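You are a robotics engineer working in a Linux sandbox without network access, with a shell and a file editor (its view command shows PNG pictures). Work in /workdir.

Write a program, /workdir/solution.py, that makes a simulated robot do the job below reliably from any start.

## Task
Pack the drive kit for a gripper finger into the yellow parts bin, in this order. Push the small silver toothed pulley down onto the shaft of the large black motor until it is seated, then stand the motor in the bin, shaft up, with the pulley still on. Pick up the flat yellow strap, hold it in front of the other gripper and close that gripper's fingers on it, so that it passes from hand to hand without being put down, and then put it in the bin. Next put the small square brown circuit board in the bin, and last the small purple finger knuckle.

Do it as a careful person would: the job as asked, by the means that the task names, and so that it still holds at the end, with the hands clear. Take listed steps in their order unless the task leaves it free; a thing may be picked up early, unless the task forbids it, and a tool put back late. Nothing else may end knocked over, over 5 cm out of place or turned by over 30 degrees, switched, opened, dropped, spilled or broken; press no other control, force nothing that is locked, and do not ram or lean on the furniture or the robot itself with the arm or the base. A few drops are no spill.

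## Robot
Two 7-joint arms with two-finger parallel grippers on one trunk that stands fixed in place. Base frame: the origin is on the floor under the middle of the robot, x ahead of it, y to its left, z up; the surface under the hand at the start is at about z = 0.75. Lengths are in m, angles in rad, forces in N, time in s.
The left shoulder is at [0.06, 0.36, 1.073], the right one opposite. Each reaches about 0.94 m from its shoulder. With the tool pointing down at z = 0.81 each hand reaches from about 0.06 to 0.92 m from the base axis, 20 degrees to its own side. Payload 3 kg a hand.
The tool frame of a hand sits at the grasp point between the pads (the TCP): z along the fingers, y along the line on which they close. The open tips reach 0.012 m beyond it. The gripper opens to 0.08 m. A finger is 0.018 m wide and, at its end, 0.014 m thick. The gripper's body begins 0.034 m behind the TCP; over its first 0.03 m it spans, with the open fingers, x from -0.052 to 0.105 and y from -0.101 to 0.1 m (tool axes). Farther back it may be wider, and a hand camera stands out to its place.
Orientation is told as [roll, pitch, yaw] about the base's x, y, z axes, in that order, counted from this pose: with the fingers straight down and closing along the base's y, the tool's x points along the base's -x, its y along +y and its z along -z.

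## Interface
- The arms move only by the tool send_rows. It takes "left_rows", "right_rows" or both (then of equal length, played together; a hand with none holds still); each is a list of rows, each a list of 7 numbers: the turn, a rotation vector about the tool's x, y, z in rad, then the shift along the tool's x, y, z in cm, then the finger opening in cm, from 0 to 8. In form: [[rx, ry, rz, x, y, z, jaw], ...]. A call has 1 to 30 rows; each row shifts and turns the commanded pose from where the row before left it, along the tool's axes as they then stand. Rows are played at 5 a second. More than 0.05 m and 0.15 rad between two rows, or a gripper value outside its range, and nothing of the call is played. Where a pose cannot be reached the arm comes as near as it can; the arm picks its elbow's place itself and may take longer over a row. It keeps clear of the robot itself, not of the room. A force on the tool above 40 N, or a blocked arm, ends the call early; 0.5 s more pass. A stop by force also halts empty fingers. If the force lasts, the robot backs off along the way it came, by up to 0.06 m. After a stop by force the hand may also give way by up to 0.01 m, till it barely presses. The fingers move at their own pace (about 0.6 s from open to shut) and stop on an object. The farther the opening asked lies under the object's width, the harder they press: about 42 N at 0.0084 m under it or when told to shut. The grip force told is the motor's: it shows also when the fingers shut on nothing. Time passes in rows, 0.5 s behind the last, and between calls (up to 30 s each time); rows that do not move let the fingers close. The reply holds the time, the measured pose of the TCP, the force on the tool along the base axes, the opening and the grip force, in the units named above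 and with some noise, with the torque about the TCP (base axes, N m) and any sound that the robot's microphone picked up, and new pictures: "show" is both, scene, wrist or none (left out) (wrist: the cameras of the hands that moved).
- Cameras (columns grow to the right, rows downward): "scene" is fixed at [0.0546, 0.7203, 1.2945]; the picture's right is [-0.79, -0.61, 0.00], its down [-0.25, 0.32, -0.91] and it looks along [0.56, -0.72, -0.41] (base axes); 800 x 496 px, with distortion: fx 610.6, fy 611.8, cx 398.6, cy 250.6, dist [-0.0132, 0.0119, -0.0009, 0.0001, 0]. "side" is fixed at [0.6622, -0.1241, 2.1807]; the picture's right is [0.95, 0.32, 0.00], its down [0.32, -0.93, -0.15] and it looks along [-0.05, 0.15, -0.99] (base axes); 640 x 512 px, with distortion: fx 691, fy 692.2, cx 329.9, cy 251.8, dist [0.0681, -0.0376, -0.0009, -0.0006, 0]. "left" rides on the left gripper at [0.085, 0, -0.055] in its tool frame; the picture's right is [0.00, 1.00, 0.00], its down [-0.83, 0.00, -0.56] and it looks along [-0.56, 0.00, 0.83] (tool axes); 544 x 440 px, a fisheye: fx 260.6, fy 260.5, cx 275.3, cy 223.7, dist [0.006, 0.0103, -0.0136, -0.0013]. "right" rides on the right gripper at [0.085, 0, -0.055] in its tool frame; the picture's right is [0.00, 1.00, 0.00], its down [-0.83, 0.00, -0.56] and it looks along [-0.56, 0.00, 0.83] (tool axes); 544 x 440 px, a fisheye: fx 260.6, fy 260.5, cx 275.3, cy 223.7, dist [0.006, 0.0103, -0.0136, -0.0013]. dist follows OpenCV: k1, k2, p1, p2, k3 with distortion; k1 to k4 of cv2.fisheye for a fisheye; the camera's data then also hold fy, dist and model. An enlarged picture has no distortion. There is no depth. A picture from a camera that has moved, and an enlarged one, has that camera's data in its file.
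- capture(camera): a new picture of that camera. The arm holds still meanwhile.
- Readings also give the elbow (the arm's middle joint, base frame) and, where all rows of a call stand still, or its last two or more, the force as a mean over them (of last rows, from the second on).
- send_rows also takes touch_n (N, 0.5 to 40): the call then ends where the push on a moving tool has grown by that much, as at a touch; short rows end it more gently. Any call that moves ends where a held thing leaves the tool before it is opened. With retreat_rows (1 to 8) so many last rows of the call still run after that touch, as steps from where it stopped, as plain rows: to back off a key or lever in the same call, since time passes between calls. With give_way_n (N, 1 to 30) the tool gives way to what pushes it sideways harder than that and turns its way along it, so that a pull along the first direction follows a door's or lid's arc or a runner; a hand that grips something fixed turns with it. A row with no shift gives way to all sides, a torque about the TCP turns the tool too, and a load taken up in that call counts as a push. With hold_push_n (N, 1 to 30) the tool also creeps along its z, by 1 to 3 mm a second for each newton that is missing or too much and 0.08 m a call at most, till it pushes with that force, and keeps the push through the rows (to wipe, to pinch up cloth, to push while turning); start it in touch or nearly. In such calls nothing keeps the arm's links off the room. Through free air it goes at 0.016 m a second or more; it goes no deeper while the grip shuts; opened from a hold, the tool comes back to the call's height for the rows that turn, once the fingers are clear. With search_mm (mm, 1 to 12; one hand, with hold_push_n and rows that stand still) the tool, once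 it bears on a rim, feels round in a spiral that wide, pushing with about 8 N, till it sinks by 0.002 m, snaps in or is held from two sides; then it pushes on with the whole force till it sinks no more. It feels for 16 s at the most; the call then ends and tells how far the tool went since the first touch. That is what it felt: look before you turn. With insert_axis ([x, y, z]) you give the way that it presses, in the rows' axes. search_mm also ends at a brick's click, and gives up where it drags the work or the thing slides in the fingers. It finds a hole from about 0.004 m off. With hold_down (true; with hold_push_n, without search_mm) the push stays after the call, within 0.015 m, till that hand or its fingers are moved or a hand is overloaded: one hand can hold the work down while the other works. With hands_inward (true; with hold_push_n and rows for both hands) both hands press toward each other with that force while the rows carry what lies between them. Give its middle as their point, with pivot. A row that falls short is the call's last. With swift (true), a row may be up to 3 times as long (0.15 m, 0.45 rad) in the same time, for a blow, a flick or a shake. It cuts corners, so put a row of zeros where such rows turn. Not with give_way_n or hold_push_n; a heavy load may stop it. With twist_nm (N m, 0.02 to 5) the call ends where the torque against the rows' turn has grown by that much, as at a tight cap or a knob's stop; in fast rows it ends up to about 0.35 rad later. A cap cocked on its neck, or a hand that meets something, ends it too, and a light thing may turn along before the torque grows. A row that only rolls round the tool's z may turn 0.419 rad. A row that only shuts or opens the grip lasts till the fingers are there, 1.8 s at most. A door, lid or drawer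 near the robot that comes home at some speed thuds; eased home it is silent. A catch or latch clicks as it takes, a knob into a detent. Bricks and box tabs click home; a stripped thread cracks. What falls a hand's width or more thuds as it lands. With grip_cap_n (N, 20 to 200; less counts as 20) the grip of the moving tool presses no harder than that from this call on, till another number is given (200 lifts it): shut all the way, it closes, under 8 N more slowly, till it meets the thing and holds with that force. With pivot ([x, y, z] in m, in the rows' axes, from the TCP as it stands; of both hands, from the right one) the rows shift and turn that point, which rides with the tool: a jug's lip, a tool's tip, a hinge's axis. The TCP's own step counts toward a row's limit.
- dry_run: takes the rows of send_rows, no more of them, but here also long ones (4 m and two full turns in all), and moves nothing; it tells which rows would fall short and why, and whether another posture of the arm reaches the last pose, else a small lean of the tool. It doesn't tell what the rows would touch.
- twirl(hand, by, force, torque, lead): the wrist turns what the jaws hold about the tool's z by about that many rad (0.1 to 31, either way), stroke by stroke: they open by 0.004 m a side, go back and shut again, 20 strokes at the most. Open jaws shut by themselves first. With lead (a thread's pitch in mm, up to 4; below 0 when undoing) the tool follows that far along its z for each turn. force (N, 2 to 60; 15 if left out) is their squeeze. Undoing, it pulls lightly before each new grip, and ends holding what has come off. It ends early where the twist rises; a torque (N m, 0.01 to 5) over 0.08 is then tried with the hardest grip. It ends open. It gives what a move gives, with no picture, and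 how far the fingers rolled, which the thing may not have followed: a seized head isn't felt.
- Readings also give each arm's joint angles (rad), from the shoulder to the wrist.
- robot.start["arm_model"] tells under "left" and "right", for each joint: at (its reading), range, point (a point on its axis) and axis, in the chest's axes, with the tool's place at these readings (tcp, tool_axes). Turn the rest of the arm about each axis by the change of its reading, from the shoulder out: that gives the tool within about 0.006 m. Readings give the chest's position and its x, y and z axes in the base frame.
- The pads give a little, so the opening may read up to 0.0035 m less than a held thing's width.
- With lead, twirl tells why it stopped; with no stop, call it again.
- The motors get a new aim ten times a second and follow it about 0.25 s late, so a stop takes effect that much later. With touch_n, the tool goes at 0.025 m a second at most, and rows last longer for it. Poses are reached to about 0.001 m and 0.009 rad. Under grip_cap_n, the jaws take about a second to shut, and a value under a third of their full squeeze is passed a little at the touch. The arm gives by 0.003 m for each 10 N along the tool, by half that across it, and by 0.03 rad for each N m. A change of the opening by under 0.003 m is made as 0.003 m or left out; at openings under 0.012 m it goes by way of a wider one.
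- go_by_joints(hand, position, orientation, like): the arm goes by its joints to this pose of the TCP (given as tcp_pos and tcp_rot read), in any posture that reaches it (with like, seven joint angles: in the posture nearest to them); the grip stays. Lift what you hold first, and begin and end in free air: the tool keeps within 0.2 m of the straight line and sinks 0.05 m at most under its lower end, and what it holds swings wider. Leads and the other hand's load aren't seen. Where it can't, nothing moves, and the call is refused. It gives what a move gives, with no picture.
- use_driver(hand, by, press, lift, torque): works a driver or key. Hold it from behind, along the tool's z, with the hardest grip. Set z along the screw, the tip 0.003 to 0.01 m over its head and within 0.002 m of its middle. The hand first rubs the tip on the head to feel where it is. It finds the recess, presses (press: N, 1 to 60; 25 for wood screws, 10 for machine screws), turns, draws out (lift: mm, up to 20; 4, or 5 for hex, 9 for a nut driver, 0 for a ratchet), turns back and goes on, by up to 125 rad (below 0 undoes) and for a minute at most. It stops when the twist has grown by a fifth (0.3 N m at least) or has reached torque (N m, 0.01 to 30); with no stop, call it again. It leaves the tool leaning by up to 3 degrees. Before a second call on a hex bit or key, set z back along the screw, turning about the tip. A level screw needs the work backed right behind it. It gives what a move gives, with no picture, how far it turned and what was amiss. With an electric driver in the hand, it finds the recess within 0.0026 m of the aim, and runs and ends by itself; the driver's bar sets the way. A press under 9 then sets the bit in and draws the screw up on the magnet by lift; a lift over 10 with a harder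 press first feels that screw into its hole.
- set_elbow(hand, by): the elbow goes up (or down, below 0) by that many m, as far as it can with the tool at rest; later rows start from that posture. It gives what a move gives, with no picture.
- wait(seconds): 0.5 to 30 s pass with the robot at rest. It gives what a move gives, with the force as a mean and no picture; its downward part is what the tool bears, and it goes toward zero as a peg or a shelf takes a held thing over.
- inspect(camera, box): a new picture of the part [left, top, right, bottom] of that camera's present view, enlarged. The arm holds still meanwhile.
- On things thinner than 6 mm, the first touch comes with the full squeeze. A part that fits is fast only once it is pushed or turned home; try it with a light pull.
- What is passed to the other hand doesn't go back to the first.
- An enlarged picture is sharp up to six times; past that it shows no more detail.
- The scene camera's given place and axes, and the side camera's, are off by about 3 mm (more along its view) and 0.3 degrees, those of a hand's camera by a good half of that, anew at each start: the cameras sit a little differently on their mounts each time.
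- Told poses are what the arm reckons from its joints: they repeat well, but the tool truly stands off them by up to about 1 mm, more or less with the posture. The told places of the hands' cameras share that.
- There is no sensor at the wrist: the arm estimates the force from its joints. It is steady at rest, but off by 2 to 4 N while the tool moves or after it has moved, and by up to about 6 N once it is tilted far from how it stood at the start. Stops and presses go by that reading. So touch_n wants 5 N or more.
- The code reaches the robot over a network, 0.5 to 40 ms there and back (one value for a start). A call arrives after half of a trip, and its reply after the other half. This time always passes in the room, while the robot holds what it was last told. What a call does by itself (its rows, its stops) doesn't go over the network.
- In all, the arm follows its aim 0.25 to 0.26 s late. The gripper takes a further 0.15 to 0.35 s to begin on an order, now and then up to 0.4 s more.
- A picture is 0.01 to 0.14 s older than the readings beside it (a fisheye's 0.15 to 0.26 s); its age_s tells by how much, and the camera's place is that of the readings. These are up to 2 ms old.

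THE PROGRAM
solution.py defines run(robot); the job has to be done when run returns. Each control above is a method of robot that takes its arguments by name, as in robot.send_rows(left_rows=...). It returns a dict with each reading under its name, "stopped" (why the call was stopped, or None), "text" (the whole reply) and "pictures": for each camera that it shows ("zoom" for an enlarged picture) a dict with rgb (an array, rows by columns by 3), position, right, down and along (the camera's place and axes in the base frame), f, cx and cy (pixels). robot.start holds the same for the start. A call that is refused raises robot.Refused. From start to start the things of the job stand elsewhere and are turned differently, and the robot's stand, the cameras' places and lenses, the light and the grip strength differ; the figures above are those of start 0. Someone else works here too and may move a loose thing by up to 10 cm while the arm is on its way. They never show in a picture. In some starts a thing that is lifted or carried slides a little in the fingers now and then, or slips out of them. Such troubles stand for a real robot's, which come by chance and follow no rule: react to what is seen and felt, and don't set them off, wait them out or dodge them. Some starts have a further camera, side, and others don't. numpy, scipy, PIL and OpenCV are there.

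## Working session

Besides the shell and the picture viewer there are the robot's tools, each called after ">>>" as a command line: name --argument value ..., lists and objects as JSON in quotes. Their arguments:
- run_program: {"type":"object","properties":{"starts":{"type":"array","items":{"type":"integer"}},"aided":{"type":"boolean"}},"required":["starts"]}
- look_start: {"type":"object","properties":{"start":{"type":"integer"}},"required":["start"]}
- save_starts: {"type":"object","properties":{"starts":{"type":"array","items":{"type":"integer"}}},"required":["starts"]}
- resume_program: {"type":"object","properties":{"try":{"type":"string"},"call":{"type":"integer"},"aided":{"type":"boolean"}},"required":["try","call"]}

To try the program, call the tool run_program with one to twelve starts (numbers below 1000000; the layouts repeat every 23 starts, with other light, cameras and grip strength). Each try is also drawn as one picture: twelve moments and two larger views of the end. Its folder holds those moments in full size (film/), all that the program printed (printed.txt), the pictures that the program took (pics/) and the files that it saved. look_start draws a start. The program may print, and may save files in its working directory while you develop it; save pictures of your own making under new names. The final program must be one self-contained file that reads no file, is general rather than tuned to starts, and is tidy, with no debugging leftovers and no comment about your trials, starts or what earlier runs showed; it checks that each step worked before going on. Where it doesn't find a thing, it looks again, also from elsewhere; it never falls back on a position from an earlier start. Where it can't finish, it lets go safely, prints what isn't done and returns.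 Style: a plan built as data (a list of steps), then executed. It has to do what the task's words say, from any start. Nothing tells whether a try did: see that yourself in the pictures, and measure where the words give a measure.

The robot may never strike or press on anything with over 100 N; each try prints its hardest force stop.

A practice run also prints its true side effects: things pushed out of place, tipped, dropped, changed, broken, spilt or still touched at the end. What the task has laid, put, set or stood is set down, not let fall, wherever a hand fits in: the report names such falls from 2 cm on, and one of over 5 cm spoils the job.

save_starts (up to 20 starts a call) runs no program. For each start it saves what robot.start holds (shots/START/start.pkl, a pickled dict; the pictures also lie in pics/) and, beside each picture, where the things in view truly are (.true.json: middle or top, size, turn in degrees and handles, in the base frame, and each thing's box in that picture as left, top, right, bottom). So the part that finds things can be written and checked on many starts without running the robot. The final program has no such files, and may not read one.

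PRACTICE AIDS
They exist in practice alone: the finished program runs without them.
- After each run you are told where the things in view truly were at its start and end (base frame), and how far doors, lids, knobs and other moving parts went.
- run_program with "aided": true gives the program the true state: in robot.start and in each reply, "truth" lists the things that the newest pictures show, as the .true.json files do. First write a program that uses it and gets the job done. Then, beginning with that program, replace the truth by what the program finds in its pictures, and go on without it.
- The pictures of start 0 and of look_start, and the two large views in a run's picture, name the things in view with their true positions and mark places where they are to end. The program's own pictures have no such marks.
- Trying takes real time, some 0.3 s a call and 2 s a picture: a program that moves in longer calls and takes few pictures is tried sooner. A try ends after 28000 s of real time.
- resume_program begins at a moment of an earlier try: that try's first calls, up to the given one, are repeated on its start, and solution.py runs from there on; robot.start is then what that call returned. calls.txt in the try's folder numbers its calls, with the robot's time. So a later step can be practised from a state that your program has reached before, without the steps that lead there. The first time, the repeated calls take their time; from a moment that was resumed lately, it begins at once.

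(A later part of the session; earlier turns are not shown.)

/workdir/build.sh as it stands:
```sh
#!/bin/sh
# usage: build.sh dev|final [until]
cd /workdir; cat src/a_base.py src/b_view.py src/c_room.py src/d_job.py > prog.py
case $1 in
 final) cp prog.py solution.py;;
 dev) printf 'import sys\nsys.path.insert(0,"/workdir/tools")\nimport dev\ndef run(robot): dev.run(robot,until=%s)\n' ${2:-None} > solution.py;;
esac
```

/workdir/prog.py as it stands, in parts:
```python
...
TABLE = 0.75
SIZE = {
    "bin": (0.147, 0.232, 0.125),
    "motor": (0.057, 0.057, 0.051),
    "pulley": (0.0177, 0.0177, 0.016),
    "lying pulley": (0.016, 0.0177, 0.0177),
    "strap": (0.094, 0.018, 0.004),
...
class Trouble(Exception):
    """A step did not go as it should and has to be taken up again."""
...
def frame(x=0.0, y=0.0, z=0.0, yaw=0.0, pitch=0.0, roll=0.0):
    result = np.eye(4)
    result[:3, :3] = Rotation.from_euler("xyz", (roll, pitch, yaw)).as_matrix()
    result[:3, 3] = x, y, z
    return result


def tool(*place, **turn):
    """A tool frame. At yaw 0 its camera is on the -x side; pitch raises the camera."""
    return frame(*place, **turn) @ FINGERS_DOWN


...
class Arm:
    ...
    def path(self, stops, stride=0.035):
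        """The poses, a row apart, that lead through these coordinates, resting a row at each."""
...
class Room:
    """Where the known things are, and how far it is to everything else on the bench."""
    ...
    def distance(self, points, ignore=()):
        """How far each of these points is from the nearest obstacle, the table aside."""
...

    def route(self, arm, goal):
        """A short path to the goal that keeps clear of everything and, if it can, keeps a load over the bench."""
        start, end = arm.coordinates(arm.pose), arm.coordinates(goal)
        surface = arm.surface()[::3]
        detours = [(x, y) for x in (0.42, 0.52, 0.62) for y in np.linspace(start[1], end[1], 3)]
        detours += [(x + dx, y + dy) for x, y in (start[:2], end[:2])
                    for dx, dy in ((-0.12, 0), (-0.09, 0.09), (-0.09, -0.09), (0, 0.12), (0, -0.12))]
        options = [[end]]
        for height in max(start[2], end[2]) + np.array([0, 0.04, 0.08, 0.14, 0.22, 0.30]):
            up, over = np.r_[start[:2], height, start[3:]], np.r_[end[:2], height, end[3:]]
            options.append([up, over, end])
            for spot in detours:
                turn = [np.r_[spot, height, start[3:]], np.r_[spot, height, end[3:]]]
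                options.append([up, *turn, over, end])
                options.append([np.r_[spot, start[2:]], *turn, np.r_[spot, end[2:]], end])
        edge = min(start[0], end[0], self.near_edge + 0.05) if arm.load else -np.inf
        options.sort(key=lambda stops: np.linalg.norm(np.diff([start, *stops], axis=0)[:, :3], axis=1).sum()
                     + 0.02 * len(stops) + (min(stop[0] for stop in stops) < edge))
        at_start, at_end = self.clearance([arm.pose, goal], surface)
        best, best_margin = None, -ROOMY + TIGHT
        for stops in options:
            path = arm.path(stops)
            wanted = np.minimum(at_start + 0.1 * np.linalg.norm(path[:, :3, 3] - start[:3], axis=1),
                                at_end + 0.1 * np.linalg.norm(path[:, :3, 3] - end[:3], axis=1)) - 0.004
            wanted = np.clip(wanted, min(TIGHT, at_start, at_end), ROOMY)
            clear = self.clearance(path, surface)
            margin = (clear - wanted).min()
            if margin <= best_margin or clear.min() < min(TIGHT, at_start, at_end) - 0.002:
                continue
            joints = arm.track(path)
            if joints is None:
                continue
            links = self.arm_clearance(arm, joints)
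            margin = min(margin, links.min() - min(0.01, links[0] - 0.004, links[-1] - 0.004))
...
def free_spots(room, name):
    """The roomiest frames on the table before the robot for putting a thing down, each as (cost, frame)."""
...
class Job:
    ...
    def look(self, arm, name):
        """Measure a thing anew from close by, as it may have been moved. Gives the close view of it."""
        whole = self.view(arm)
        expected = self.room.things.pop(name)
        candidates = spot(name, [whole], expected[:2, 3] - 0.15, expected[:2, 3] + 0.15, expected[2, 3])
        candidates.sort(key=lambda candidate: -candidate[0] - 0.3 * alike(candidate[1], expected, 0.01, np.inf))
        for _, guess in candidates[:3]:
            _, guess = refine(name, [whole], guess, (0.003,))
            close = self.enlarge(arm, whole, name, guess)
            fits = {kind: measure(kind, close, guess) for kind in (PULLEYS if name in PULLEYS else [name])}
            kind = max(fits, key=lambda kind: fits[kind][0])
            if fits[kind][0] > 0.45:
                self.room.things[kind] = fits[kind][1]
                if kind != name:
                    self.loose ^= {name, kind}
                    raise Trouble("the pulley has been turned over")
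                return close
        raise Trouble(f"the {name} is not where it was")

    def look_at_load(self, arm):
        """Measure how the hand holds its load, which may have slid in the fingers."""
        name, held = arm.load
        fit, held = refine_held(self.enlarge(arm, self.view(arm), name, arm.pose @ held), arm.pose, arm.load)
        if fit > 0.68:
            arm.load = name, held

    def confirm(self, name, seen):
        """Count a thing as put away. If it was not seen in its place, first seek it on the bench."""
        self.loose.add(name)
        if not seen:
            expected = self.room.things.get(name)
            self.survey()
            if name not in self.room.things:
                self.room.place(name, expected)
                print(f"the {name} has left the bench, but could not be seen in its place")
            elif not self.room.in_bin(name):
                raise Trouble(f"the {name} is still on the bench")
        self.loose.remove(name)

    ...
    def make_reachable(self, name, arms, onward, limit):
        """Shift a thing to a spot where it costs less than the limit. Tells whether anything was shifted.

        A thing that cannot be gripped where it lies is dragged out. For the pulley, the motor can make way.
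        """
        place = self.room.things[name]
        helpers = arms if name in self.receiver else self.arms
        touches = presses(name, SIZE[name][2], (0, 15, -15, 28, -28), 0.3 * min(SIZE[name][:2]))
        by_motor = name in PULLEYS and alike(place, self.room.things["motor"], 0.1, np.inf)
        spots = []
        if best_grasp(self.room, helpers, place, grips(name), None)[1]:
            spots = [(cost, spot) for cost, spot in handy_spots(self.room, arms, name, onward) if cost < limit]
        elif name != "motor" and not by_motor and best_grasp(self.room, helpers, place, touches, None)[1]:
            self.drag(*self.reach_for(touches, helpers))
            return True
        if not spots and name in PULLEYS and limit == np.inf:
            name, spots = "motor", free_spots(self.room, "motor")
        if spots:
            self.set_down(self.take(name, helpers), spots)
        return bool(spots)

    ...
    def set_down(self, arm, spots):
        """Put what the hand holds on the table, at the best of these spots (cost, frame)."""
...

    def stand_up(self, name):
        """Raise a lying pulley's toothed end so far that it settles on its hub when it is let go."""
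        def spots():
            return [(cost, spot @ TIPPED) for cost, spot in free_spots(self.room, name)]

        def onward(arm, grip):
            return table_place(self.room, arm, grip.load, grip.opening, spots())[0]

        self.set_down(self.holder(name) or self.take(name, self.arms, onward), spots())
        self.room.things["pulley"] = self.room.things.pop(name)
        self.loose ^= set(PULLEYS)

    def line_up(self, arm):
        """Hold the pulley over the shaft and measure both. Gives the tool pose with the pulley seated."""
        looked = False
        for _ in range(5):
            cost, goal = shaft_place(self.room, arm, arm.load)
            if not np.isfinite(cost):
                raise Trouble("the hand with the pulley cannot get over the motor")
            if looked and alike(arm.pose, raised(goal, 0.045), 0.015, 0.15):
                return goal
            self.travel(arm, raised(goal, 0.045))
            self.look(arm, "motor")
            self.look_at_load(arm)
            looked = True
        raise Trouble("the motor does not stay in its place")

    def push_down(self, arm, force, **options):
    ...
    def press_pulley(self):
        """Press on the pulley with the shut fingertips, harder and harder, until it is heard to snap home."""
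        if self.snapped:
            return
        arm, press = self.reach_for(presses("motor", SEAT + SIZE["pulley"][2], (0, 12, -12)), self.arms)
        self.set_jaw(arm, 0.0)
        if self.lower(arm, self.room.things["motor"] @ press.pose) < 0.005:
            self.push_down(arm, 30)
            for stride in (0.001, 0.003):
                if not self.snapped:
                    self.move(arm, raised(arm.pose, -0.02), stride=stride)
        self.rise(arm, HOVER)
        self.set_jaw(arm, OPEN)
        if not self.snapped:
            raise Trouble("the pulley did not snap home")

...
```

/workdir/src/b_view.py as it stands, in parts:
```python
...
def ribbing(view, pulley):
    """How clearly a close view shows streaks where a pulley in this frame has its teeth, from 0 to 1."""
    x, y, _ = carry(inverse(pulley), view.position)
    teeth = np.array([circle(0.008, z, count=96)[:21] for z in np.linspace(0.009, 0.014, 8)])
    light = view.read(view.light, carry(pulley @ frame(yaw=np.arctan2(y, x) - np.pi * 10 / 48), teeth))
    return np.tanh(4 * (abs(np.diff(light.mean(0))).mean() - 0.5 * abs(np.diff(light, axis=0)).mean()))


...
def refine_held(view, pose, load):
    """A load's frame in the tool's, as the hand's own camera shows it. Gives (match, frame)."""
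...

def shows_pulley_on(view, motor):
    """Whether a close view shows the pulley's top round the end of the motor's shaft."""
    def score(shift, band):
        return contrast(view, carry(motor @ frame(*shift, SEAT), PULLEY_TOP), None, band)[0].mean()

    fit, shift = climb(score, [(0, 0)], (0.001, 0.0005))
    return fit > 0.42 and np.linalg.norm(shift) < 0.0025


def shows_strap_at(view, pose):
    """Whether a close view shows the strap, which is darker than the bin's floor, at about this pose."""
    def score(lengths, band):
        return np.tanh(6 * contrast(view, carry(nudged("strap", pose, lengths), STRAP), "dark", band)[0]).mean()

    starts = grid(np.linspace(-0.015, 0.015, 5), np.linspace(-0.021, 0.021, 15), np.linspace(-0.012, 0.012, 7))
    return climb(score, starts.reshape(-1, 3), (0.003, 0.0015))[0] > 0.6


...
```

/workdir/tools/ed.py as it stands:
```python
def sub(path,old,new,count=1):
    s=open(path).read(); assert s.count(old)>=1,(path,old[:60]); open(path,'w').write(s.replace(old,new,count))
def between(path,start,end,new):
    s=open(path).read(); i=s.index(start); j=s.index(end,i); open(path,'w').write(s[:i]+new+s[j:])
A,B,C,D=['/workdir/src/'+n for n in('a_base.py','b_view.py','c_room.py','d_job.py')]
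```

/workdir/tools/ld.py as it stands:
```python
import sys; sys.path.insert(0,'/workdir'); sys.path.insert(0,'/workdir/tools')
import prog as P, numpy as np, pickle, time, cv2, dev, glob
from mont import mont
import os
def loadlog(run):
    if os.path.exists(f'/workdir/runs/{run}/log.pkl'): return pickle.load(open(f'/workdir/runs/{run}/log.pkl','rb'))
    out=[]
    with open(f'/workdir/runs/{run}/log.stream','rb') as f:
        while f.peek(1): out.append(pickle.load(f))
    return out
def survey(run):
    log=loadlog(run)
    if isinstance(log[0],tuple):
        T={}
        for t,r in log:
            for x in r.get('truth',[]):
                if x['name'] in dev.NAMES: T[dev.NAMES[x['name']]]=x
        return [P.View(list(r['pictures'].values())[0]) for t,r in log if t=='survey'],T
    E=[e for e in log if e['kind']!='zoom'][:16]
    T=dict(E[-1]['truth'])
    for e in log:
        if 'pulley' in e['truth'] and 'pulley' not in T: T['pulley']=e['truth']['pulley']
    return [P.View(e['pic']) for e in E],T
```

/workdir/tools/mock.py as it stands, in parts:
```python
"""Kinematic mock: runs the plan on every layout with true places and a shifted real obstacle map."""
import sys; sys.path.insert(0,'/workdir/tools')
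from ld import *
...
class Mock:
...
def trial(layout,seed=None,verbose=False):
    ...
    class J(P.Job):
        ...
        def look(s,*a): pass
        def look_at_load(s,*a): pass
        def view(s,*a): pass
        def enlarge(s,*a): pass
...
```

```bash
cd /workdir && cat > /tmp/e.py <<'E'
import sys; sys.path.insert(0,'/workdir/tools')
from ed import *
sub(B,'(0.003, 0.0015))[0] > 0.6','(0.003, 0.0015))[0] > 0.45')
sub(D,'fits[kind][0] > 0.45','fits[kind][0] > 0.42')
sub(D,'(0, 15, -15, 28, -28)','(0, 15, -15, 28, -28, -35)')
sub(D,'for stride in (0.001, 0.003):','for stride in (0.001, 0.003, 0.006):')
sub(B,'''def shows_pulley_on(''','''def shows_upside_down(view, pulley):
    """Whether a close view shows the teeth of a pulley in this frame where its hub should be."""
    return ribbing(view, pulley @ frame(z=SIZE["pulley"][2], pitch=np.pi)) > max(0.1, ribbing(view, pulley))


def shows_pulley_on(''')
between(D,'    def look_at_load','    def confirm','''    def look_at_load(self, arm):
        """Measure how the hand holds its load, which may have slid in the fingers. Gives the close view of it."""
        name, held = arm.load
        close = self.enlarge(arm, self.view(arm), name, arm.pose @ held)
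        fit, held = refine_held(close, arm.pose, arm.load)
        if fit > 0.68:
            arm.load = name, held
        return close

''')
sub(D,'''            self.look(arm, "motor")
            self.look_at_load(arm)
''','''            self.look(arm, "motor")
            if shows_upside_down(self.look_at_load(arm), arm.pose @ arm.load[1]):
                self.lay_down(arm)
                raise Trouble("the pulley was upside down")
''')
sub(D,'''    def stand_up(self''','''    def lay_down(self, arm):
        """Lean the pulley in the hand so far that it settles on its side when it is let go."""
        leaning = tool(z=0.034, pitch=np.radians(62)) @ arm.load[1]
        self.set_down(arm, [(cost, spot @ leaning) for cost, spot in free_spots(self.room, "lying pulley")])

    def stand_up(self''')
between(C,'''        edge = min(start[0]''','''        at_start, at_end''','''        edge = min(start[0], end[0], self.near_edge + 0.05)

        def cost(stops):
            corners = np.array([start, *stops])[:, :3]
            effort = np.linalg.norm(np.diff(corners, axis=0), axis=1).sum() + 0.02 * len(stops)
            if not arm.load:
                return effort
            return effort + (corners[:, 0].min() < edge) + 3 * self.cluttered_length(corners)

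        options.sort(key=cost)
''')
sub(C,'''    def route(self''','''    def cluttered_length(self, corners):
        """How much of the way through these points leads over things that stand on the bench."""
        beneath = np.linspace(corners[:-1], corners[1:], 20) * (1, 1, 0) + (0, 0, TABLE + self.CELL / 2)
        return (self.distance(beneath) < 0.05).mean(0) @ np.linalg.norm(beneath[-1] - beneath[0], axis=1)

    def route(self''')
sub(C,'keeps a load over the bench."""','keeps a load over bare bench."""')
E
python /tmp/e.py; ./build.sh dev; cat > /tmp/a.py <<'E'
import sys,os; sys.path.insert(0,'/workdir/tools')
import mock; P=mock.P; np=mock.np
r=P.Room.route; cl=P.Room.cluttered_length; tot=np.zeros(5)
def route(s,arm,goal):
    p=r(s,arm,goal)
    if arm.load:
        P.Room.cluttered_length=lambda *a:0; q=r(s,arm,goal); P.Room.cluttered_length=cl
        L=lambda p:np.linalg.norm(np.diff(p[:,:3,3],axis=0),axis=1).sum()
        if len(p)>2 and len(q)>2: tot[:]+=[1,L(q),L(p),cl(s,q[:,:3,3]),cl(s,p[:,:3,3])]
    return p
P.Room.route=route
for l in map(int,sys.argv[1:]): mock.trial(l)
print(tot[0],'length old/new, cluttered old/new',tot[1:]/tot[0])
E
export OMP_NUM_THREADS=1; (timeout 570 python /tmp/a.py 0 2 4 6 8 10 > v/m1.txt 2>&1 & timeout 570 python /tmp/a.py 1 3 5 7 9 11 > v/m2.txt 2>&1; wait); cat v/m1.txt v/m2.txt | cut -c1-250
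```

```text
Traceback (most recent call last):
  File "/workdir/prog.py", line 1387, in line_up
    if shows_upside_down(self.look_at_load(arm), arm.pose @ arm.load[1]):
       ~~~~~~~~~~~~~~~~~^^^^^^^^^^^^^^^^^^^^^^^^^^^^^^^^^^^^^^^^^^^^^^^^
  File "/workdir/prog.py", line 626, in shows_upside_down
    return ribbing(view, pulley @ frame(z=SIZE["pulley"][2], pitch=np.pi)) > max(0.1, ribbing(view, pulley))
           ~~~~~~~^^^^^^^^^^^^^^^^^^^^^^^^^^^^^^^^^^^^^^^^^^^^^^^^^^^^^^^^
  File "/workdir/prog.py", line 530, in ribbing
    x, y, _ = carry(inverse(pulley), view.position)
                                     ^^^^^^^^^^^^^
AttributeError: 'NoneType' object has no attribute 'position'
0  20s cpu 9s 
Traceback (most recent call last):
  File "/workdir/prog.py", line 1387, in line_up
    if shows_upside_down(self.look_at_load(arm), arm.pose @ arm.load[1]):
       ~~~~~~~~~~~~~~~~~^^^^^^^^^^^^^^^^^^^^^^^^^^^^^^^^^^^^^^^^^^^^^^^^
  File "/workdir/prog.py", line 626, in shows_upside_down
    return ribbing(view, pulley @ frame(z=SIZE["pulley"][2], pitch=np.pi)) > max(0.1, ribbing(view, pulley))
           ~~~~~~~^^^^^^^^^^^^^^^^^^^^^^^^^^^^^^^^^^^^^^^^^^^^^^^^^^^^^^^^
  File "/workdir/prog.py", line 530, in ribbing
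    x, y, _ = carry(inverse(pulley), view.position)
                                     ^^^^^^^^^^^^^
AttributeError: 'NoneType' object has no attribute 'position'
2  27s cpu 19s stay pulley 2.7 [pulley clear 6 pitch 12]
Traceback (most recent call last):
  File "/workdir/prog.py", line 1387, in line_up
    if shows_upside_down(self.look_at_load(arm), arm.pose @ arm.load[1]):
       ~~~~~~~~~~~~~~~~~^^^^^^^^^^^^^^^^^^^^^^^^^^^^^^^^^^^^^^^^^^^^^^^^
  File "/workdir/prog.py", line 626, in shows_upside_down
    return ribbing(view, pulley @ frame(z=SIZE["pulley"][2], pitch=np.pi)) > max(0.1, ribbing(view, pulley))
           ~~~~~~~^^^^^^^^^^^^^^^^^^^^^^^^^^^^^^^^^^^^^^^^^^^^^^^^^^^^^^^^
  File "/workdir/prog.py", line 530, in ribbing
    x, y, _ = carry(inverse(pulley), view.position)
                                     ^^^^^^^^^^^^^
AttributeError: 'NoneType' object has no attribute 'position'
4  20s cpu 7s 
Traceback (most recent call last):
  File "/workdir/prog.py", line 1387, in line_up
    if shows_upside_down(self.look_at_load(arm), arm.pose @ arm.load[1]):
       ~~~~~~~~~~~~~~~~~^^^^^^^^^^^^^^^^^^^^^^^^^^^^^^^^^^^^^^^^^^^^^^^^
  File "/workdir/prog.py", line 626, in shows_upside_down
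    return ribbing(view, pulley @ frame(z=SIZE["pulley"][2], pitch=np.pi)) > max(0.1, ribbing(view, pulley))
           ~~~~~~~^^^^^^^^^^^^^^^^^^^^^^^^^^^^^^^^^^^^^^^^^^^^^^^^^^^^^^^^
  File "/workdir/prog.py", line 530, in ribbing
    x, y, _ = carry(inverse(pulley), view.position)
                                     ^^^^^^^^^^^^^
AttributeError: 'NoneType' object has no attribute 'position'
6  21s cpu 8s 
Traceback (most recent call last):
  File "/workdir/prog.py", line 1387, in line_up
    if shows_upside_down(self.look_at_load(arm), arm.pose @ arm.load[1]):
       ~~~~~~~~~~~~~~~~~^^^^^^^^^^^^^^^^^^^^^^^^^^^^^^^^^^^^^^^^^^^^^^^^
  File "/workdir/prog.py", line 626, in shows_upside_down
    return ribbing(view, pulley @ frame(z=SIZE["pulley"][2], pitch=np.pi)) > max(0.1, ribbing(view, pulley))
           ~~~~~~~^^^^^^^^^^^^^^^^^^^^^^^^^^^^^^^^^^^^^^^^^^^^^^^^^^^^^^^^
  File "/workdir/prog.py", line 530, in ribbing
    x, y, _ = carry(inverse(pulley), view.position)
                                     ^^^^^^^^^^^^^
AttributeError: 'NoneType' object has no attribute 'position'
8  24s cpu 8s 
Traceback (most recent call last):
  File "/workdir/prog.py", line 1387, in line_up
    if shows_upside_down(self.look_at_load(arm), arm.pose @ arm.load[1]):
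       ~~~~~~~~~~~~~~~~~^^^^^^^^^^^^^^^^^^^^^^^^^^^^^^^^^^^^^^^^^^^^^^^^
  File "/workdir/prog.py", line 626, in shows_upside_down
    return ribbing(view, pulley @ frame(z=SIZE["pulley"][2], pitch=np.pi)) > max(0.1, ribbing(view, pulley))
           ~~~~~~~^^^^^^^^^^^^^^^^^^^^^^^^^^^^^^^^^^^^^^^^^^^^^^^^^^^^^^^^
  File "/workdir/prog.py", line 530, in ribbing
    x, y, _ = carry(inverse(pulley), view.position)
                                     ^^^^^^^^^^^^^
AttributeError: 'NoneType' object has no attribute 'position'
10  25s cpu 8s 
6.0 length old/new, cluttered old/new [0.15112781 0.1807482  0.11743594 0.09996512]
Traceback (most recent call last):
  File "/workdir/prog.py", line 1387, in line_up
    if shows_upside_down(self.look_at_load(arm), arm.pose @ arm.load[1]):
       ~~~~~~~~~~~~~~~~~^^^^^^^^^^^^^^^^^^^^^^^^^^^^^^^^^^^^^^^^^^^^^^^^
  File "/workdir/prog.py", line 626, in shows_upside_down
    return ribbing(view, pulley @ frame(z=SIZE["pulley"][2], pitch=np.pi)) > max(0.1, ribbing(view, pulley))
           ~~~~~~~^^^^^^^^^^^^^^^^^^^^^^^^^^^^^^^^^^^^^^^^^^^^^^^^^^^^^^^^
  File "/workdir/prog.py", line 530, in ribbing
    x, y, _ = carry(inverse(pulley), view.position)
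                                     ^^^^^^^^^^^^^
AttributeError: 'NoneType' object has no attribute 'position'
1  22s cpu 9s 
Traceback (most recent call last):
  File "/workdir/prog.py", line 1387, in line_up
    if shows_upside_down(self.look_at_load(arm), arm.pose @ arm.load[1]):
       ~~~~~~~~~~~~~~~~~^^^^^^^^^^^^^^^^^^^^^^^^^^^^^^^^^^^^^^^^^^^^^^^^
  File "/workdir/prog.py", line 626, in shows_upside_down
    return ribbing(view, pulley @ frame(z=SIZE["pulley"][2], pitch=np.pi)) > max(0.1, ribbing(view, pulley))
           ~~~~~~~^^^^^^^^^^^^^^^^^^^^^^^^^^^^^^^^^^^^^^^^^^^^^^^^^^^^^^^^
  File "/workdir/prog.py", line 530, in ribbing
    x, y, _ = carry(inverse(pulley), view.position)
                                     ^^^^^^^^^^^^^
AttributeError: 'NoneType' object has no attribute 'position'
3  21s cpu 5s 
Traceback (most recent call last):
  File "/workdir/prog.py", line 1387, in line_up
    if shows_upside_down(self.look_at_load(arm), arm.pose @ arm.load[1]):
       ~~~~~~~~~~~~~~~~~^^^^^^^^^^^^^^^^^^^^^^^^^^^^^^^^^^^^^^^^^^^^^^^^
  File "/workdir/prog.py", line 626, in shows_upside_down
    return ribbing(view, pulley @ frame(z=SIZE["pulley"][2], pitch=np.pi)) > max(0.1, ribbing(view, pulley))
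           ~~~~~~~^^^^^^^^^^^^^^^^^^^^^^^^^^^^^^^^^^^^^^^^^^^^^^^^^^^^^^^^
  File "/workdir/prog.py", line 530, in ribbing
    x, y, _ = carry(inverse(pulley), view.position)
                                     ^^^^^^^^^^^^^
AttributeError: 'NoneType' object has no attribute 'position'
5  21s cpu 10s [pulley clear 6 pitch 0]
Traceback (most recent call last):
  File "/workdir/prog.py", line 1387, in line_up
    if shows_upside_down(self.look_at_load(arm), arm.pose @ arm.load[1]):
       ~~~~~~~~~~~~~~~~~^^^^^^^^^^^^^^^^^^^^^^^^^^^^^^^^^^^^^^^^^^^^^^^^
  File "/workdir/prog.py", line 626, in shows_upside_down
    return ribbing(view, pulley @ frame(z=SIZE["pulley"][2], pitch=np.pi)) > max(0.1, ribbing(view, pulley))
           ~~~~~~~^^^^^^^^^^^^^^^^^^^^^^^^^^^^^^^^^^^^^^^^^^^^^^^^^^^^^^^^
  File "/workdir/prog.py", line 530, in ribbing
    x, y, _ = carry(inverse(pulley), view.position)
                                     ^^^^^^^^^^^^^
AttributeError: 'NoneType' object has no attribute 'position'
7  21s cpu 9s 
Traceback (most recent call last):
  File "/workdir/prog.py", line 1387, in line_up
    if shows_upside_down(self.look_at_load(arm), arm.pose @ arm.load[1]):
       ~~~~~~~~~~~~~~~~~^^^^^^^^^^^^^^^^^^^^^^^^^^^^^^^^^^^^^^^^^^^^^^^^
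  File "/workdir/prog.py", line 626, in shows_upside_down
    return ribbing(view, pulley @ frame(z=SIZE["pulley"][2], pitch=np.pi)) > max(0.1, ribbing(view, pulley))
           ~~~~~~~^^^^^^^^^^^^^^^^^^^^^^^^^^^^^^^^^^^^^^^^^^^^^^^^^^^^^^^^
  File "/workdir/prog.py", line 530, in ribbing
    x, y, _ = carry(inverse(pulley), view.position)
                                     ^^^^^^^^^^^^^
AttributeError: 'NoneType' object has no attribute 'position'
9  21s cpu 6s 
Traceback (most recent call last):
  File "/workdir/prog.py", line 1387, in line_up
    if shows_upside_down(self.look_at_load(arm), arm.pose @ arm.load[1]):
       ~~~~~~~~~~~~~~~~~^^^^^^^^^^^^^^^^^^^^^^^^^^^^^^^^^^^^^^^^^^^^^^^^
  File "/workdir/prog.py", line 626, in shows_upside_down
    return ribbing(view, pulley @ frame(z=SIZE["pulley"][2], pitch=np.pi)) > max(0.1, ribbing(view, pulley))
           ~~~~~~~^^^^^^^^^^^^^^^^^^^^^^^^^^^^^^^^^^^^^^^^^^^^^^^^^^^^^^^^
  File "/workdir/prog.py", line 530, in ribbing
    x, y, _ = carry(inverse(pulley), view.position)
                                     ^^^^^^^^^^^^^
AttributeError: 'NoneType' object has no attribute 'position'
11  22s cpu 6s 
6.0 length old/new, cluttered old/new [0.17354537 0.17354537 0.09662623 0.09662623]
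```

```bash
cd /workdir && ls && wc -l src/*.py && cat build.sh && cat tools/mock.py && cat v/dev.json
```

```text
__pycache__
build.sh
pics
prog.py
runs
shots
solution.py
src
start0
tools
v
  308 src/a_base.py
  346 src/b_view.py
  394 src/c_room.py
  510 src/d_job.py
 1558 total
#!/bin/sh
# usage: build.sh dev|final [until]
cd /workdir; cat src/a_base.py src/b_view.py src/c_room.py src/d_job.py > prog.py
case $1 in
 final) cp prog.py solution.py;;
 dev) printf 'import sys\nsys.path.insert(0,"/workdir/tools")\nimport dev\ndef run(robot): dev.run(robot,until=%s)\n' ${2:-None} > solution.py;;
esac
"""Kinematic mock: runs the plan on every layout with true places and a shifted real obstacle map."""
import sys; sys.path.insert(0,'/workdir/tools')
from ld import *
from summ import truth
import warnings; warnings.simplefilter('ignore')
import os, io, contextlib, traceback
from scipy import ndimage
Rot=P.Rotation
if not os.path.exists('/workdir/v/gap.npy'):
    V,T=survey('010_start107')
    class R: start=pickle.load(open('/workdir/shots/0/start.pkl','rb'))
    j=P.Job(R); j.find_all(V); j.room.map_obstacles(V); np.save('/workdir/v/gap.npy',j.room.gap)
GAP=np.load('/workdir/v/gap.npy')
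for f in('bin_stays','shows_pulley_on','shows_strap_at','shows_colour_in'): setattr(P,f,lambda *a:True)
P.refine=lambda n,v,g,b:(1,g)
NEAR=.39
class Mock:
    class Refused(Exception): pass
    def __init__(s,st):
        s.start=st; s.a={n:P.Arm(n,st) for n in('left','right')}; s.t=0; s.expect=.02; s.job=None; s.minc=1; s.calls=0; s.w={'left':.08,'right':.08}
    def reply(s,**k):
        r=dict(stopped=None,text='',time_s=s.t,**k)
        for n,a in s.a.items():
            r[n+'_tcp_pos']=a.pose[:3,3]; r[n+'_tcp_rot']=Rot.from_matrix((a.pose@P.FINGERS_DOWN)[:3,:3]).as_euler('xyz'); r[n+'_joint angles']=a.joints; r[n+'_grip_width']=s.w[n]; r[n+'_force']=[0,0,0]
        return r
    def send_rows(s,left_rows=None,right_rows=None,**kw):
        s.calls+=1; out={}
        for n,rows in(('left',left_rows),('right',right_rows)):
            if not rows: continue
            a=s.a[n]; assert len(rows)<=30
            for r in rows:
                assert np.linalg.norm(r[:3])<=.15 and np.linalg.norm(r[3:6])<=5 and 0<=r[6]<=8,r
                S=np.eye(4); S[:3,:3]=Rot.from_rotvec(r[:3]).as_matrix(); S[:3,3]=np.array(r[3:6])/100
                a.pose=a.pose@S; q,ok=a.solve(a.joints[None],a.pose[None],4); a.joints=q[0]
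                if not ok[0]: print('  !! unreachable',n,np.round(a.pose[:3,3],3),np.round(a.joints,2))
                s.t+=.2
            if kw.get('hold_push_n')==30: out['heard']='snap'
            s.w[n]=r[6]/100 if r[6] else (s.w[n] if s.job.arms[n=='right'].load else s.expect-.001)
        s.t+=.5
        return s.reply(**out)
    def go_by_joints(s,hand,position,orientation,like):
        a=s.a[hand]; a.joints=np.array(like); a.pose=a.forward(a.joints[None])[2][0]; print('  reset',hand); return s.reply()
def trial(layout,seed=None,verbose=False):
    T=truth(layout); T={dev.NAMES[k]:v for k,v in T.items() if k in dev.NAMES}|{'head':T['camera head']}
    shift=np.array(T['head']['centre'][:2])-(.793,-.314)
    things={n:dev.true_pose(P,T,n) for n in P.SIZE if n in T}; LY=os.environ.get('LYING'); things['pulley']=P.frame(.630+shift[0],-.150+shift[1],.75)
    m=Mock(pickle.load(open(f'/workdir/shots/{layout}/start.pkl','rb')))
    gap=ndimage.shift(GAP,(shift[0]/.008,shift[1]/.008,0),order=1,mode='nearest')
    note=''
    if seed is not None:
        rng=np.random.default_rng(seed); room=P.Room(); room.gap=gap; room.things=things
        for _ in range(100):
            n=rng.choice(['motor','pulley','strap','board','knuckle']); a=rng.uniform(0,6.3); d=rng.uniform(.04,.1)
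            new=P.frame(d*np.cos(a),d*np.sin(a))@things[n]@P.frame(yaw=rng.uniform(-.5,.5))
            if room.distance(P.carry(new,P.SURFACE[n]),(n,)).min()>.03 and np.abs(P.carry(P.inverse(things['bin']),new[:3,3])[:2]/(.075,.117)).max()>1 and new[0,3]>.42+shift[0]+.0: things[n]=new; note=f'moved {n} to {np.round(new[:2,3],3)}'; break
    if LY: things['lying pulley']=things.pop('pulley')@P.frame(yaw=np.random.default_rng(layout+(seed or 0)).uniform(0,6.3)); del P.PLAN[3:]
    class J(P.Job):
        def __init__(s,r):
            super().__init__(r); m.job=s
            if LY: s.loose^=set(P.PULLEYS)
        def survey(s):
            x,y,z,*_=P.SURVEY[-1]
            s.play({a:a.path([a.coordinates(P.tool(x,a.side*y,z))]) for a in s.arms}); s.room.gap=gap; s.room.near_edge=NEAR+shift[0]; s.surveys+=1; s.room.things.update({n:p for n,p in things.items() if n in s.loose and not s.holder(n) and n not in s.room.things})
        def look(s,*a): pass
        def look_at_load(s,*a): pass
        def view(s,*a): pass
        def enlarge(s,*a): pass
        def let_go(s,arm,o):
            if arm.load and s.room.in_bin(arm.load[0]):
                name=arm.load[0]; fall=P.carry(arm.pose@arm.load[1],P.SURFACE[name])[:,2].mean()-.754-P.SURFACE[name][:,2].mean()
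                L=P.inverse(s.room.things['bin'])@s.room.things[name]; print(f'  {name[:2]} {arm.name[0]} ({L[0,3]*1000:.0f},{L[1,3]*1000:.0f}) f{fall*1000:.0f}',end=';')
            super().let_go(arm,o)
        def shut_on(s,arm,grip):
            m.expect=grip.width
            if grip.name!='strap' or grip.style[1]==0:
                c=s.room.clearance([arm.pose],P.hand_points(grip.opening),(grip.name,))[0]
                if c<.008 or grip.style[3] or not grip.firm: print(f'  [{grip.name} clear {c*1000:.0f} pitch {np.degrees(grip.style[3]):.0f}{" weak"*(not grip.firm)}]',end='')
            return super().shut_on(arm,grip)
        def make_reachable(s,name,*a):
            r=super().make_reachable(name,*a); print('  RELAY' if r else '  stay',name,round(float(a[2])+P.DETOUR,1),np.round(s.room.things[name][:2,3],2) if r else '',end=''); return r
    old=P.Job; P.Job=J; buf=io.StringIO(); t0=time.time()
    try:
        with contextlib.redirect_stdout(buf):
            try: P.run(m)
            except Exception: traceback.print_exc(limit=-3,file=sys.stderr)
    finally: P.Job=old
    txt=' '.join(l.split('done:')[0].split('push None')[0] if not l.startswith('NOT') else 'NOT DONE' for l in buf.getvalue().splitlines())
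    print(layout,note,f'{m.t:.0f}s cpu {time.time()-t0:.0f}s',' '.join(txt.split())[:420],flush=True)
if __name__=='__main__':
    seed=int(sys.argv[1])
    for l in map(int,sys.argv[2:]): trial(l,None if seed<0 else seed*100+l)
{"watch":[306],"drop_from":400,"drop":{"pulley":20,"motor":26,"strap":70,"board":28,"knuckle":28},"pre":{"326":[1,"topple",0],"327":[1,"topple",0],"328":[1,"topple",0],"329":[1,"topple",0],"330":[1,"topple",0]}}
```

```bash
cd /workdir && cat src/a_base.py
```

```text
"""Pack the drive kit for a gripper finger into the yellow parts bin.

The hand cameras first survey the bench, which gives a map of the obstacles and
the places of the parts. The steps of PLAN then run one after another. Each
looks again just before it acts, checks its result and is repeated if need be.

Frames are 4 x 4 matrices. A thing's own frame lies in the middle of its foot,
with z up and x along its length. Units are m, rad and N.
"""
import copy
import functools
import itertools

import cv2
import numpy as np
from scipy import ndimage, optimize
from scipy.spatial.transform import Rotation

PLAN = [
    ("survey the bench", "survey", ()),
    ("slide the pulley onto the motor's shaft", "slide_pulley_on", ()),
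    ("press the pulley home", "press_pulley", ()),
    ("stand the motor in the bin", "pack", ("motor",)),
    ("pass the strap from hand to hand", "hand_over", ("strap",)),
    ("put the strap in the bin", "pack", ("strap",)),
    ("put the circuit board in the bin", "pack", ("board",)),
    ("put the knuckle in the bin", "pack", ("knuckle",)),
]
ATTEMPTS = 8

TABLE = 0.75
SIZE = {
    "bin": (0.147, 0.232, 0.125),
    "motor": (0.057, 0.057, 0.051),
    "pulley": (0.0177, 0.0177, 0.016),
    "lying pulley": (0.016, 0.0177, 0.0177),
    "strap": (0.094, 0.018, 0.004),
    "board": (0.034, 0.040, 0.004),
    "knuckle": (0.032, 0.014, 0.012),
}
PULLEYS = ("pulley", "lying pulley")  # it is one of the two: on its hub, or on its side after a fall
BIN_FLOOR = 0.004
BIN_FRONT = 0.072      # height of the low wall, at the bin's -y end
PLATE_TOP = 0.0492     # the motor's grey face
BOSS_RADIUS = 0.0134   # the bright disc round the motor's shaft
BOSS_TOP = 0.0507
SEAT = 0.052           # height of the pulley's foot when it is home
SHAFT_TOP = 0.0672

# The room that each thing takes, as boxes (low corner, high corner).
BOXES = {name: [((-x / 2, -y / 2, 0), (x / 2, y / 2, z))] for name, (x, y, z) in SIZE.items()}
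BOXES["motor"].append(((-0.009, -0.009, 0), (0.009, 0.009, SHAFT_TOP)))
BOXES["bin"] = [
    ((-0.075, -0.117, 0), (-0.070, 0.117, 0.125)),
    ((0.070, -0.117, 0), (0.075, 0.117, 0.125)),
    ((-0.075, 0.112, 0), (0.075, 0.117, 0.125)),
    ((-0.075, 0.102, 0.108), (0.075, 0.117, 0.125)),
    ((-0.075, -0.117, 0), (0.075, -0.111, BIN_FRONT)),
    ((-0.075, -0.117, 0), (-0.061, -0.111, 0.125)),
    ((0.061, -0.117, 0), (0.075, -0.111, 0.125)),
]

FINGERTIP = 0.012  # how far the tips reach beyond the TCP
OPEN = 0.08
HOVER = 0.10       # height over a grasp from which the hand looks and descends
LOW = 0.04         # height at which a thing is shifted about on the bench
SHALLOW = 0.003    # a thing that lies less deep between the pads is gripped anew
DETOUR = 2.5       # cost of shifting a thing on the bench before it is taken for good
ROOMY = 0.025      # clearance wanted in free travel
TIGHT = 0.005      # least clearance accepted close to things

# Survey poses (x, |y|, z, yaw, pitch; in degrees), mirrored for the two hands.
SURVEY = [(0.36, 0.20, 1.28, 0, 0), (0.45, 0.60, 1.28, 0, 0), (0.64, 0.42, 1.28, 45, 0), (0.78, 0.40, 1.28, 170, 20),
          (0.76, 0.17, 1.28, 180, 20), (0.66, 0.18, 1.26, 100, 0), (0.50, 0.20, 1.30, 90, 0), (0.56, 0.17, 1.22, 0, 0)]
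ELSEWHERE = (-0.03, 0.05, 0, -20, 0)  # added to them in every second survey
PARK = (0.34, 0.46, 1.12)             # (x, |y|, z) of an idle hand
HOLD = (0.11, 0.20, 1.05)             # the same for one with a load, x counted from the bench's edge
MEETING = (0.11, 0, 1.02)             # where a thing passes from hand to hand, x counted likewise


class Trouble(Exception):
    """A step did not go as it should and has to be taken up again."""


# ---------------------------------------------------------------- geometry

FINGERS_DOWN = np.diag([-1.0, 1.0, -1.0, 1.0])


def frame(x=0.0, y=0.0, z=0.0, yaw=0.0, pitch=0.0, roll=0.0):
    result = np.eye(4)
    result[:3, :3] = Rotation.from_euler("xyz", (roll, pitch, yaw)).as_matrix()
    result[:3, 3] = x, y, z
    return result


def tool(*place, **turn):
    """A tool frame. At yaw 0 its camera is on the -x side; pitch raises the camera."""
    return frame(*place, **turn) @ FINGERS_DOWN


def raised(pose, height):
    return frame(z=height) @ pose


def inverse(pose):
    return np.linalg.inv(pose)


def about(point, motion):
    """A motion that turns about this point instead of the origin."""
    return frame(*point) @ motion @ inverse(frame(*point))


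def alike(pose, other, distance, angle):
    return np.linalg.norm((pose - other)[:3, 3]) < distance and turn_between(pose, other) < angle


def turn_between(pose, other):
    return Rotation.from_matrix(pose[:3, :3].T @ other[:3, :3]).magnitude()


def carry(pose, points):
    """Points given in a frame, as they lie in that frame's parent."""
    return np.asarray(points) @ pose[:3, :3].T + pose[:3, 3]


def yaw_of(pose):
    return np.arctan2(pose[1, 0], pose[0, 0])


def standing(pose, floor=TABLE):
    """The level frame on the floor under a pose."""
    return frame(*pose[:2, 3], floor, yaw=yaw_of(pose))


def grid(*axes):
    return np.stack(np.meshgrid(*axes, indexing="ij"), -1)


def prism(outline, y_range, spacing=0.008):
    """Points on the surface of a quadrilateral in (x, z) that is drawn out along y."""
    a, b, c, d = np.array(outline, float)
    lengths = np.linalg.norm([b - a, c - d], axis=1).max(), np.linalg.norm(d - a), np.ptp(y_range)
    share = grid(*[np.linspace(0, 1, int(np.ceil(n / spacing)) + 1) for n in lengths]).reshape(-1, 3)
    u, v, w = share[((share == 0) | (share == 1)).any(1)].T[..., None]
    xz = (1 - v) * (a + u * (b - a)) + v * (d + u * (c - d))
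    return np.column_stack([xz[:, 0], y_range[0] + w * (y_range[1] - y_range[0]), xz[:, 1]])


def block(low, high, **options):
    outline = [(low[0], low[2]), (high[0], low[2]), (high[0], high[2]), (low[0], high[2])]
    return prism(outline, (low[1], high[1]), **options)


def box_distance(points, low, high):
    outside = np.maximum(np.subtract(low, points), np.subtract(points, high))
    return np.linalg.norm(np.maximum(outside, 0), axis=-1)


SURFACE = {name: np.vstack([block(*box) for box in boxes]) for name, boxes in BOXES.items()}

GRIPPER = np.vstack([
    prism([(-0.020, -0.034), (0.020, -0.034), (0.032, -0.100), (-0.032, -0.100)], (-0.104, 0.104)),  # body
    block((-0.054, -0.018, -0.095), (-0.025, 0.018, -0.047)),                                        # its box
    prism([(0.099, -0.048), (0.114, -0.070), (0.092, -0.085), (0.076, -0.063)], (-0.014, 0.014)),    # camera
    prism([(0.028, -0.093), (0.088, -0.068), (0.088, -0.079), (0.028, -0.104)], (-0.005, 0.005)),    # its stalk
    block((-0.014, -0.104, -0.127), (0.014, 0.104, -0.100)),                                         # connector
    block((-0.044, -0.092, -0.155), (0.044, 0.092, -0.108)),                                         # flange
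    block((-0.042, -0.042, -0.260), (0.042, 0.042, -0.160)),                                         # last joint
])


def hand_points(opening, load=None):
    """The surface of a hand in its tool frame, with the load (name, frame) that it holds."""
    finger = np.vstack([block((-0.009, 0, -0.010), (0.009, 0.014, FINGERTIP)),
                        block((-0.0105, 0, -0.034), (0.0105, 0.026, -0.015))]) + (0, opening / 2, 0)
    held = [carry(load[1], SURFACE[load[0]])] if load else []
    return np.vstack([GRIPPER, finger, finger * (1, -1, 1), *held])


def grip_depth(load):
    """How far a load reaches in between the pads."""
    name, held = load
    points = carry(held, block(*BOXES[name][0], spacing=0.001))
    return FINGERTIP - points[abs(points[:, 0]) < 0.009, 2].min(initial=FINGERTIP)


# ---------------------------------------------------------------- the arms

class Arm:
    """One arm: its last readings, what it holds, and a model of its joints."""

    def __init__(self, name, start):
        model = start["arm_model"][name]
        chest = np.eye(4)
        chest[:3, :3], chest[:3, 3] = np.transpose(start["chest axes"]), start["chest position"]
        self.name, self.chest = name, chest[:3, 3]
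        self.side = 1 if name == "left" else -1
        self.zero, self.range = np.array(model["at"]), np.array(model["range"])
        self.points = carry(chest, model["point"])
        self.axes = np.array(model["axis"]) @ chest[:3, :3].T
        self.axes /= np.linalg.norm(self.axes, axis=1, keepdims=True)
        self.note(start)
        self.zero_pose = self.pose
        self.jaw = OPEN
        self.load = None
        self.tint, self.mount = None, np.zeros(3)

    def note(self, reply):
        """Take over the readings that a reply holds for this arm."""
        if f"{self.name}_tcp_pos" in reply:
            self.pose = tool(*reply[f"{self.name}_tcp_pos"], *reply[f"{self.name}_tcp_rot"][::-1])
            self.joints = np.array(reply[f"{self.name}_joint angles"])
            self.width = reply[f"{self.name}_grip_width"]
            self.force = np.array(reply[f"{self.name}_force"])

    def surface(self):
        return hand_points(max(self.jaw, self.width), self.load)

    def azimuth(self, position):
        return np.arctan2(position[..., 1] - self.points[0, 1], position[..., 0] - self.points[0, 0])

    def coordinates(self, poses):
        """Poses as (x, y, z, tilt about x, tilt about y, spin), the spin within the wrist's range."""
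        turn = (poses @ FINGERS_DOWN)[..., :3, :3]
        axis = np.cross((0, 0, 1), turn[..., 2])
        angle = np.arccos(np.clip(turn[..., 2, 2], -1, 1))
        tilt = axis / np.sinc(angle / np.pi)[..., None]
        rest = Rotation.from_rotvec(-tilt).as_matrix() @ turn
        middle = self.azimuth(poses[..., :3, 3]) + self.side * self.range[6].mean()
        spin = middle + (np.arctan2(rest[..., 1, 0], rest[..., 0, 0]) - middle + np.pi) % (2 * np.pi) - np.pi
        return np.concatenate([poses[..., :3, 3], tilt[..., :2], spin[..., None]], -1)

    def path(self, stops, stride=0.035):
        """The poses, a row apart, that lead through these coordinates, resting a row at each."""
        steps, last = [], self.coordinates(self.pose)
        for stop in stops:
            way = stop - last
            count = max(np.linalg.norm(way[:3]) / stride, (np.linalg.norm(way[3:5]) + abs(way[5])) / 0.12)
            if count > 0.01:
                steps += [*np.linspace(last, stop, int(np.ceil(count)) + 1)[1:], stop]
            last = stop
        steps = np.array(steps or [last])
        poses = np.tile(np.eye(4), (len(steps), 1, 1))
        tilt = Rotation.from_rotvec(np.pad(steps[:, 3:5], ((0, 0), (0, 1))))
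        poses[:, :3, :3] = (tilt * Rotation.from_rotvec(np.outer(steps[:, 5], (0, 0, 1)))).as_matrix()
        poses[:, :3, 3] = steps[:, :3]
        return poses @ FINGERS_DOWN

    def forward(self, joints):
        """For rows of joint angles: a point on each joint's axis, the axes, and the tool frame."""
        motion = np.tile(np.eye(4), (len(joints), 1, 1))
        points, axes = [], []
        for point, axis, angle in zip(self.points, self.axes, (joints - self.zero).T):
            points.append(motion[:, :3, :3] @ point + motion[:, :3, 3])
            axes.append(motion[:, :3, :3] @ axis)
            cross = np.cross(np.eye(3), axis)
            step = np.tile(np.eye(4), (len(joints), 1, 1))
            step[:, :3, :3] += np.sin(angle)[:, None, None] * cross + (1 - np.cos(angle))[:, None, None] * cross @ cross
            step[:, :3, 3] = point - step[:, :3, :3] @ point
            motion = motion @ step
        return np.stack(points, 1), np.stack(axes, 1), motion @ self.zero_pose

    def solve(self, joints, goals, rounds):
        """Move rows of joint angles toward their goals; also tells which have arrived."""
        for remaining in range(rounds, -1, -1):
            points, axes, poses = self.forward(joints)
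            turn = Rotation.from_matrix(goals[:, :3, :3] @ poses[:, :3, :3].transpose(0, 2, 1)).as_rotvec()
            error = np.hstack([goals[:, :3, 3] - poses[:, :3, 3], 0.3 * turn])
            if not remaining:
                return joints, np.linalg.norm(error, axis=1) < 0.002
            effect = np.concatenate([np.cross(axes, poses[:, None, :3, 3] - points), 0.3 * axes], 2)
            step = (effect @ np.linalg.solve(effect.transpose(0, 2, 1) @ effect + 1e-4 * np.eye(6), error[..., None]))[..., 0]
            step /= np.maximum(1, np.abs(step).max(1, keepdims=True) / 0.4)
            joints = np.clip(joints + step, self.range[:, 0] + 0.05, self.range[:, 1] - 0.05)

    def postures(self, goals):
        """Elbow-up joint angles for these poses, and their strain: 0 if easy, infinite if out of reach."""
        goals = np.array(goals)
        place = self.coordinates(goals)
        joints = np.tile((0, 0.3, 0, 1.9, 0, 0.9, 0.0), (len(goals), 1))
        joints[:, 0] = -self.side * self.azimuth(place)
        joints[:, 6] = joints[:, 0] + self.side * place[:, 5]
        joints, arrived = self.solve(joints, goals, 12)
        slack = np.minimum(joints - self.range[:, 0], self.range[:, 1] - joints).min(1)
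        strain = np.maximum(0, 1 - slack / 0.5) + np.maximum(0, 1.1 - joints[:, 3]) * 2
        elbow_free = np.linalg.norm(self.forward(joints)[0][:, 3] - self.chest, axis=1) > 0.21
        return joints, np.where(arrived & elbow_free & (slack > 0.12) & (joints[:, 3] > 0.6), strain, np.inf)

    def track(self, path):
        """The joint angles along a path from where the arm is, or None if it cannot follow."""
        joints, result = self.joints[None], []
        for pose in path:
            joints, arrived = self.solve(joints, pose[None], 3)
            if not arrived[0]:
                return None
            result.append(joints[0])
        return np.array(result)

    def forearm(self, joints):
        """Middles of balls, 0.06 m in radius, that cover the forearm and the wrist."""
        points, axes, _ = self.forward(joints)
        elbow, wrist, across = points[:, 3], points[:, 5], axes[:, 5]
        line = [wrist + share * (elbow - wrist) for share in (0, 0.15, 0.3, 0.5, 0.7)]
        return np.stack(line + [p + s * 0.035 * across for p in line[:3] for s in (-1, 1)], 1)
```

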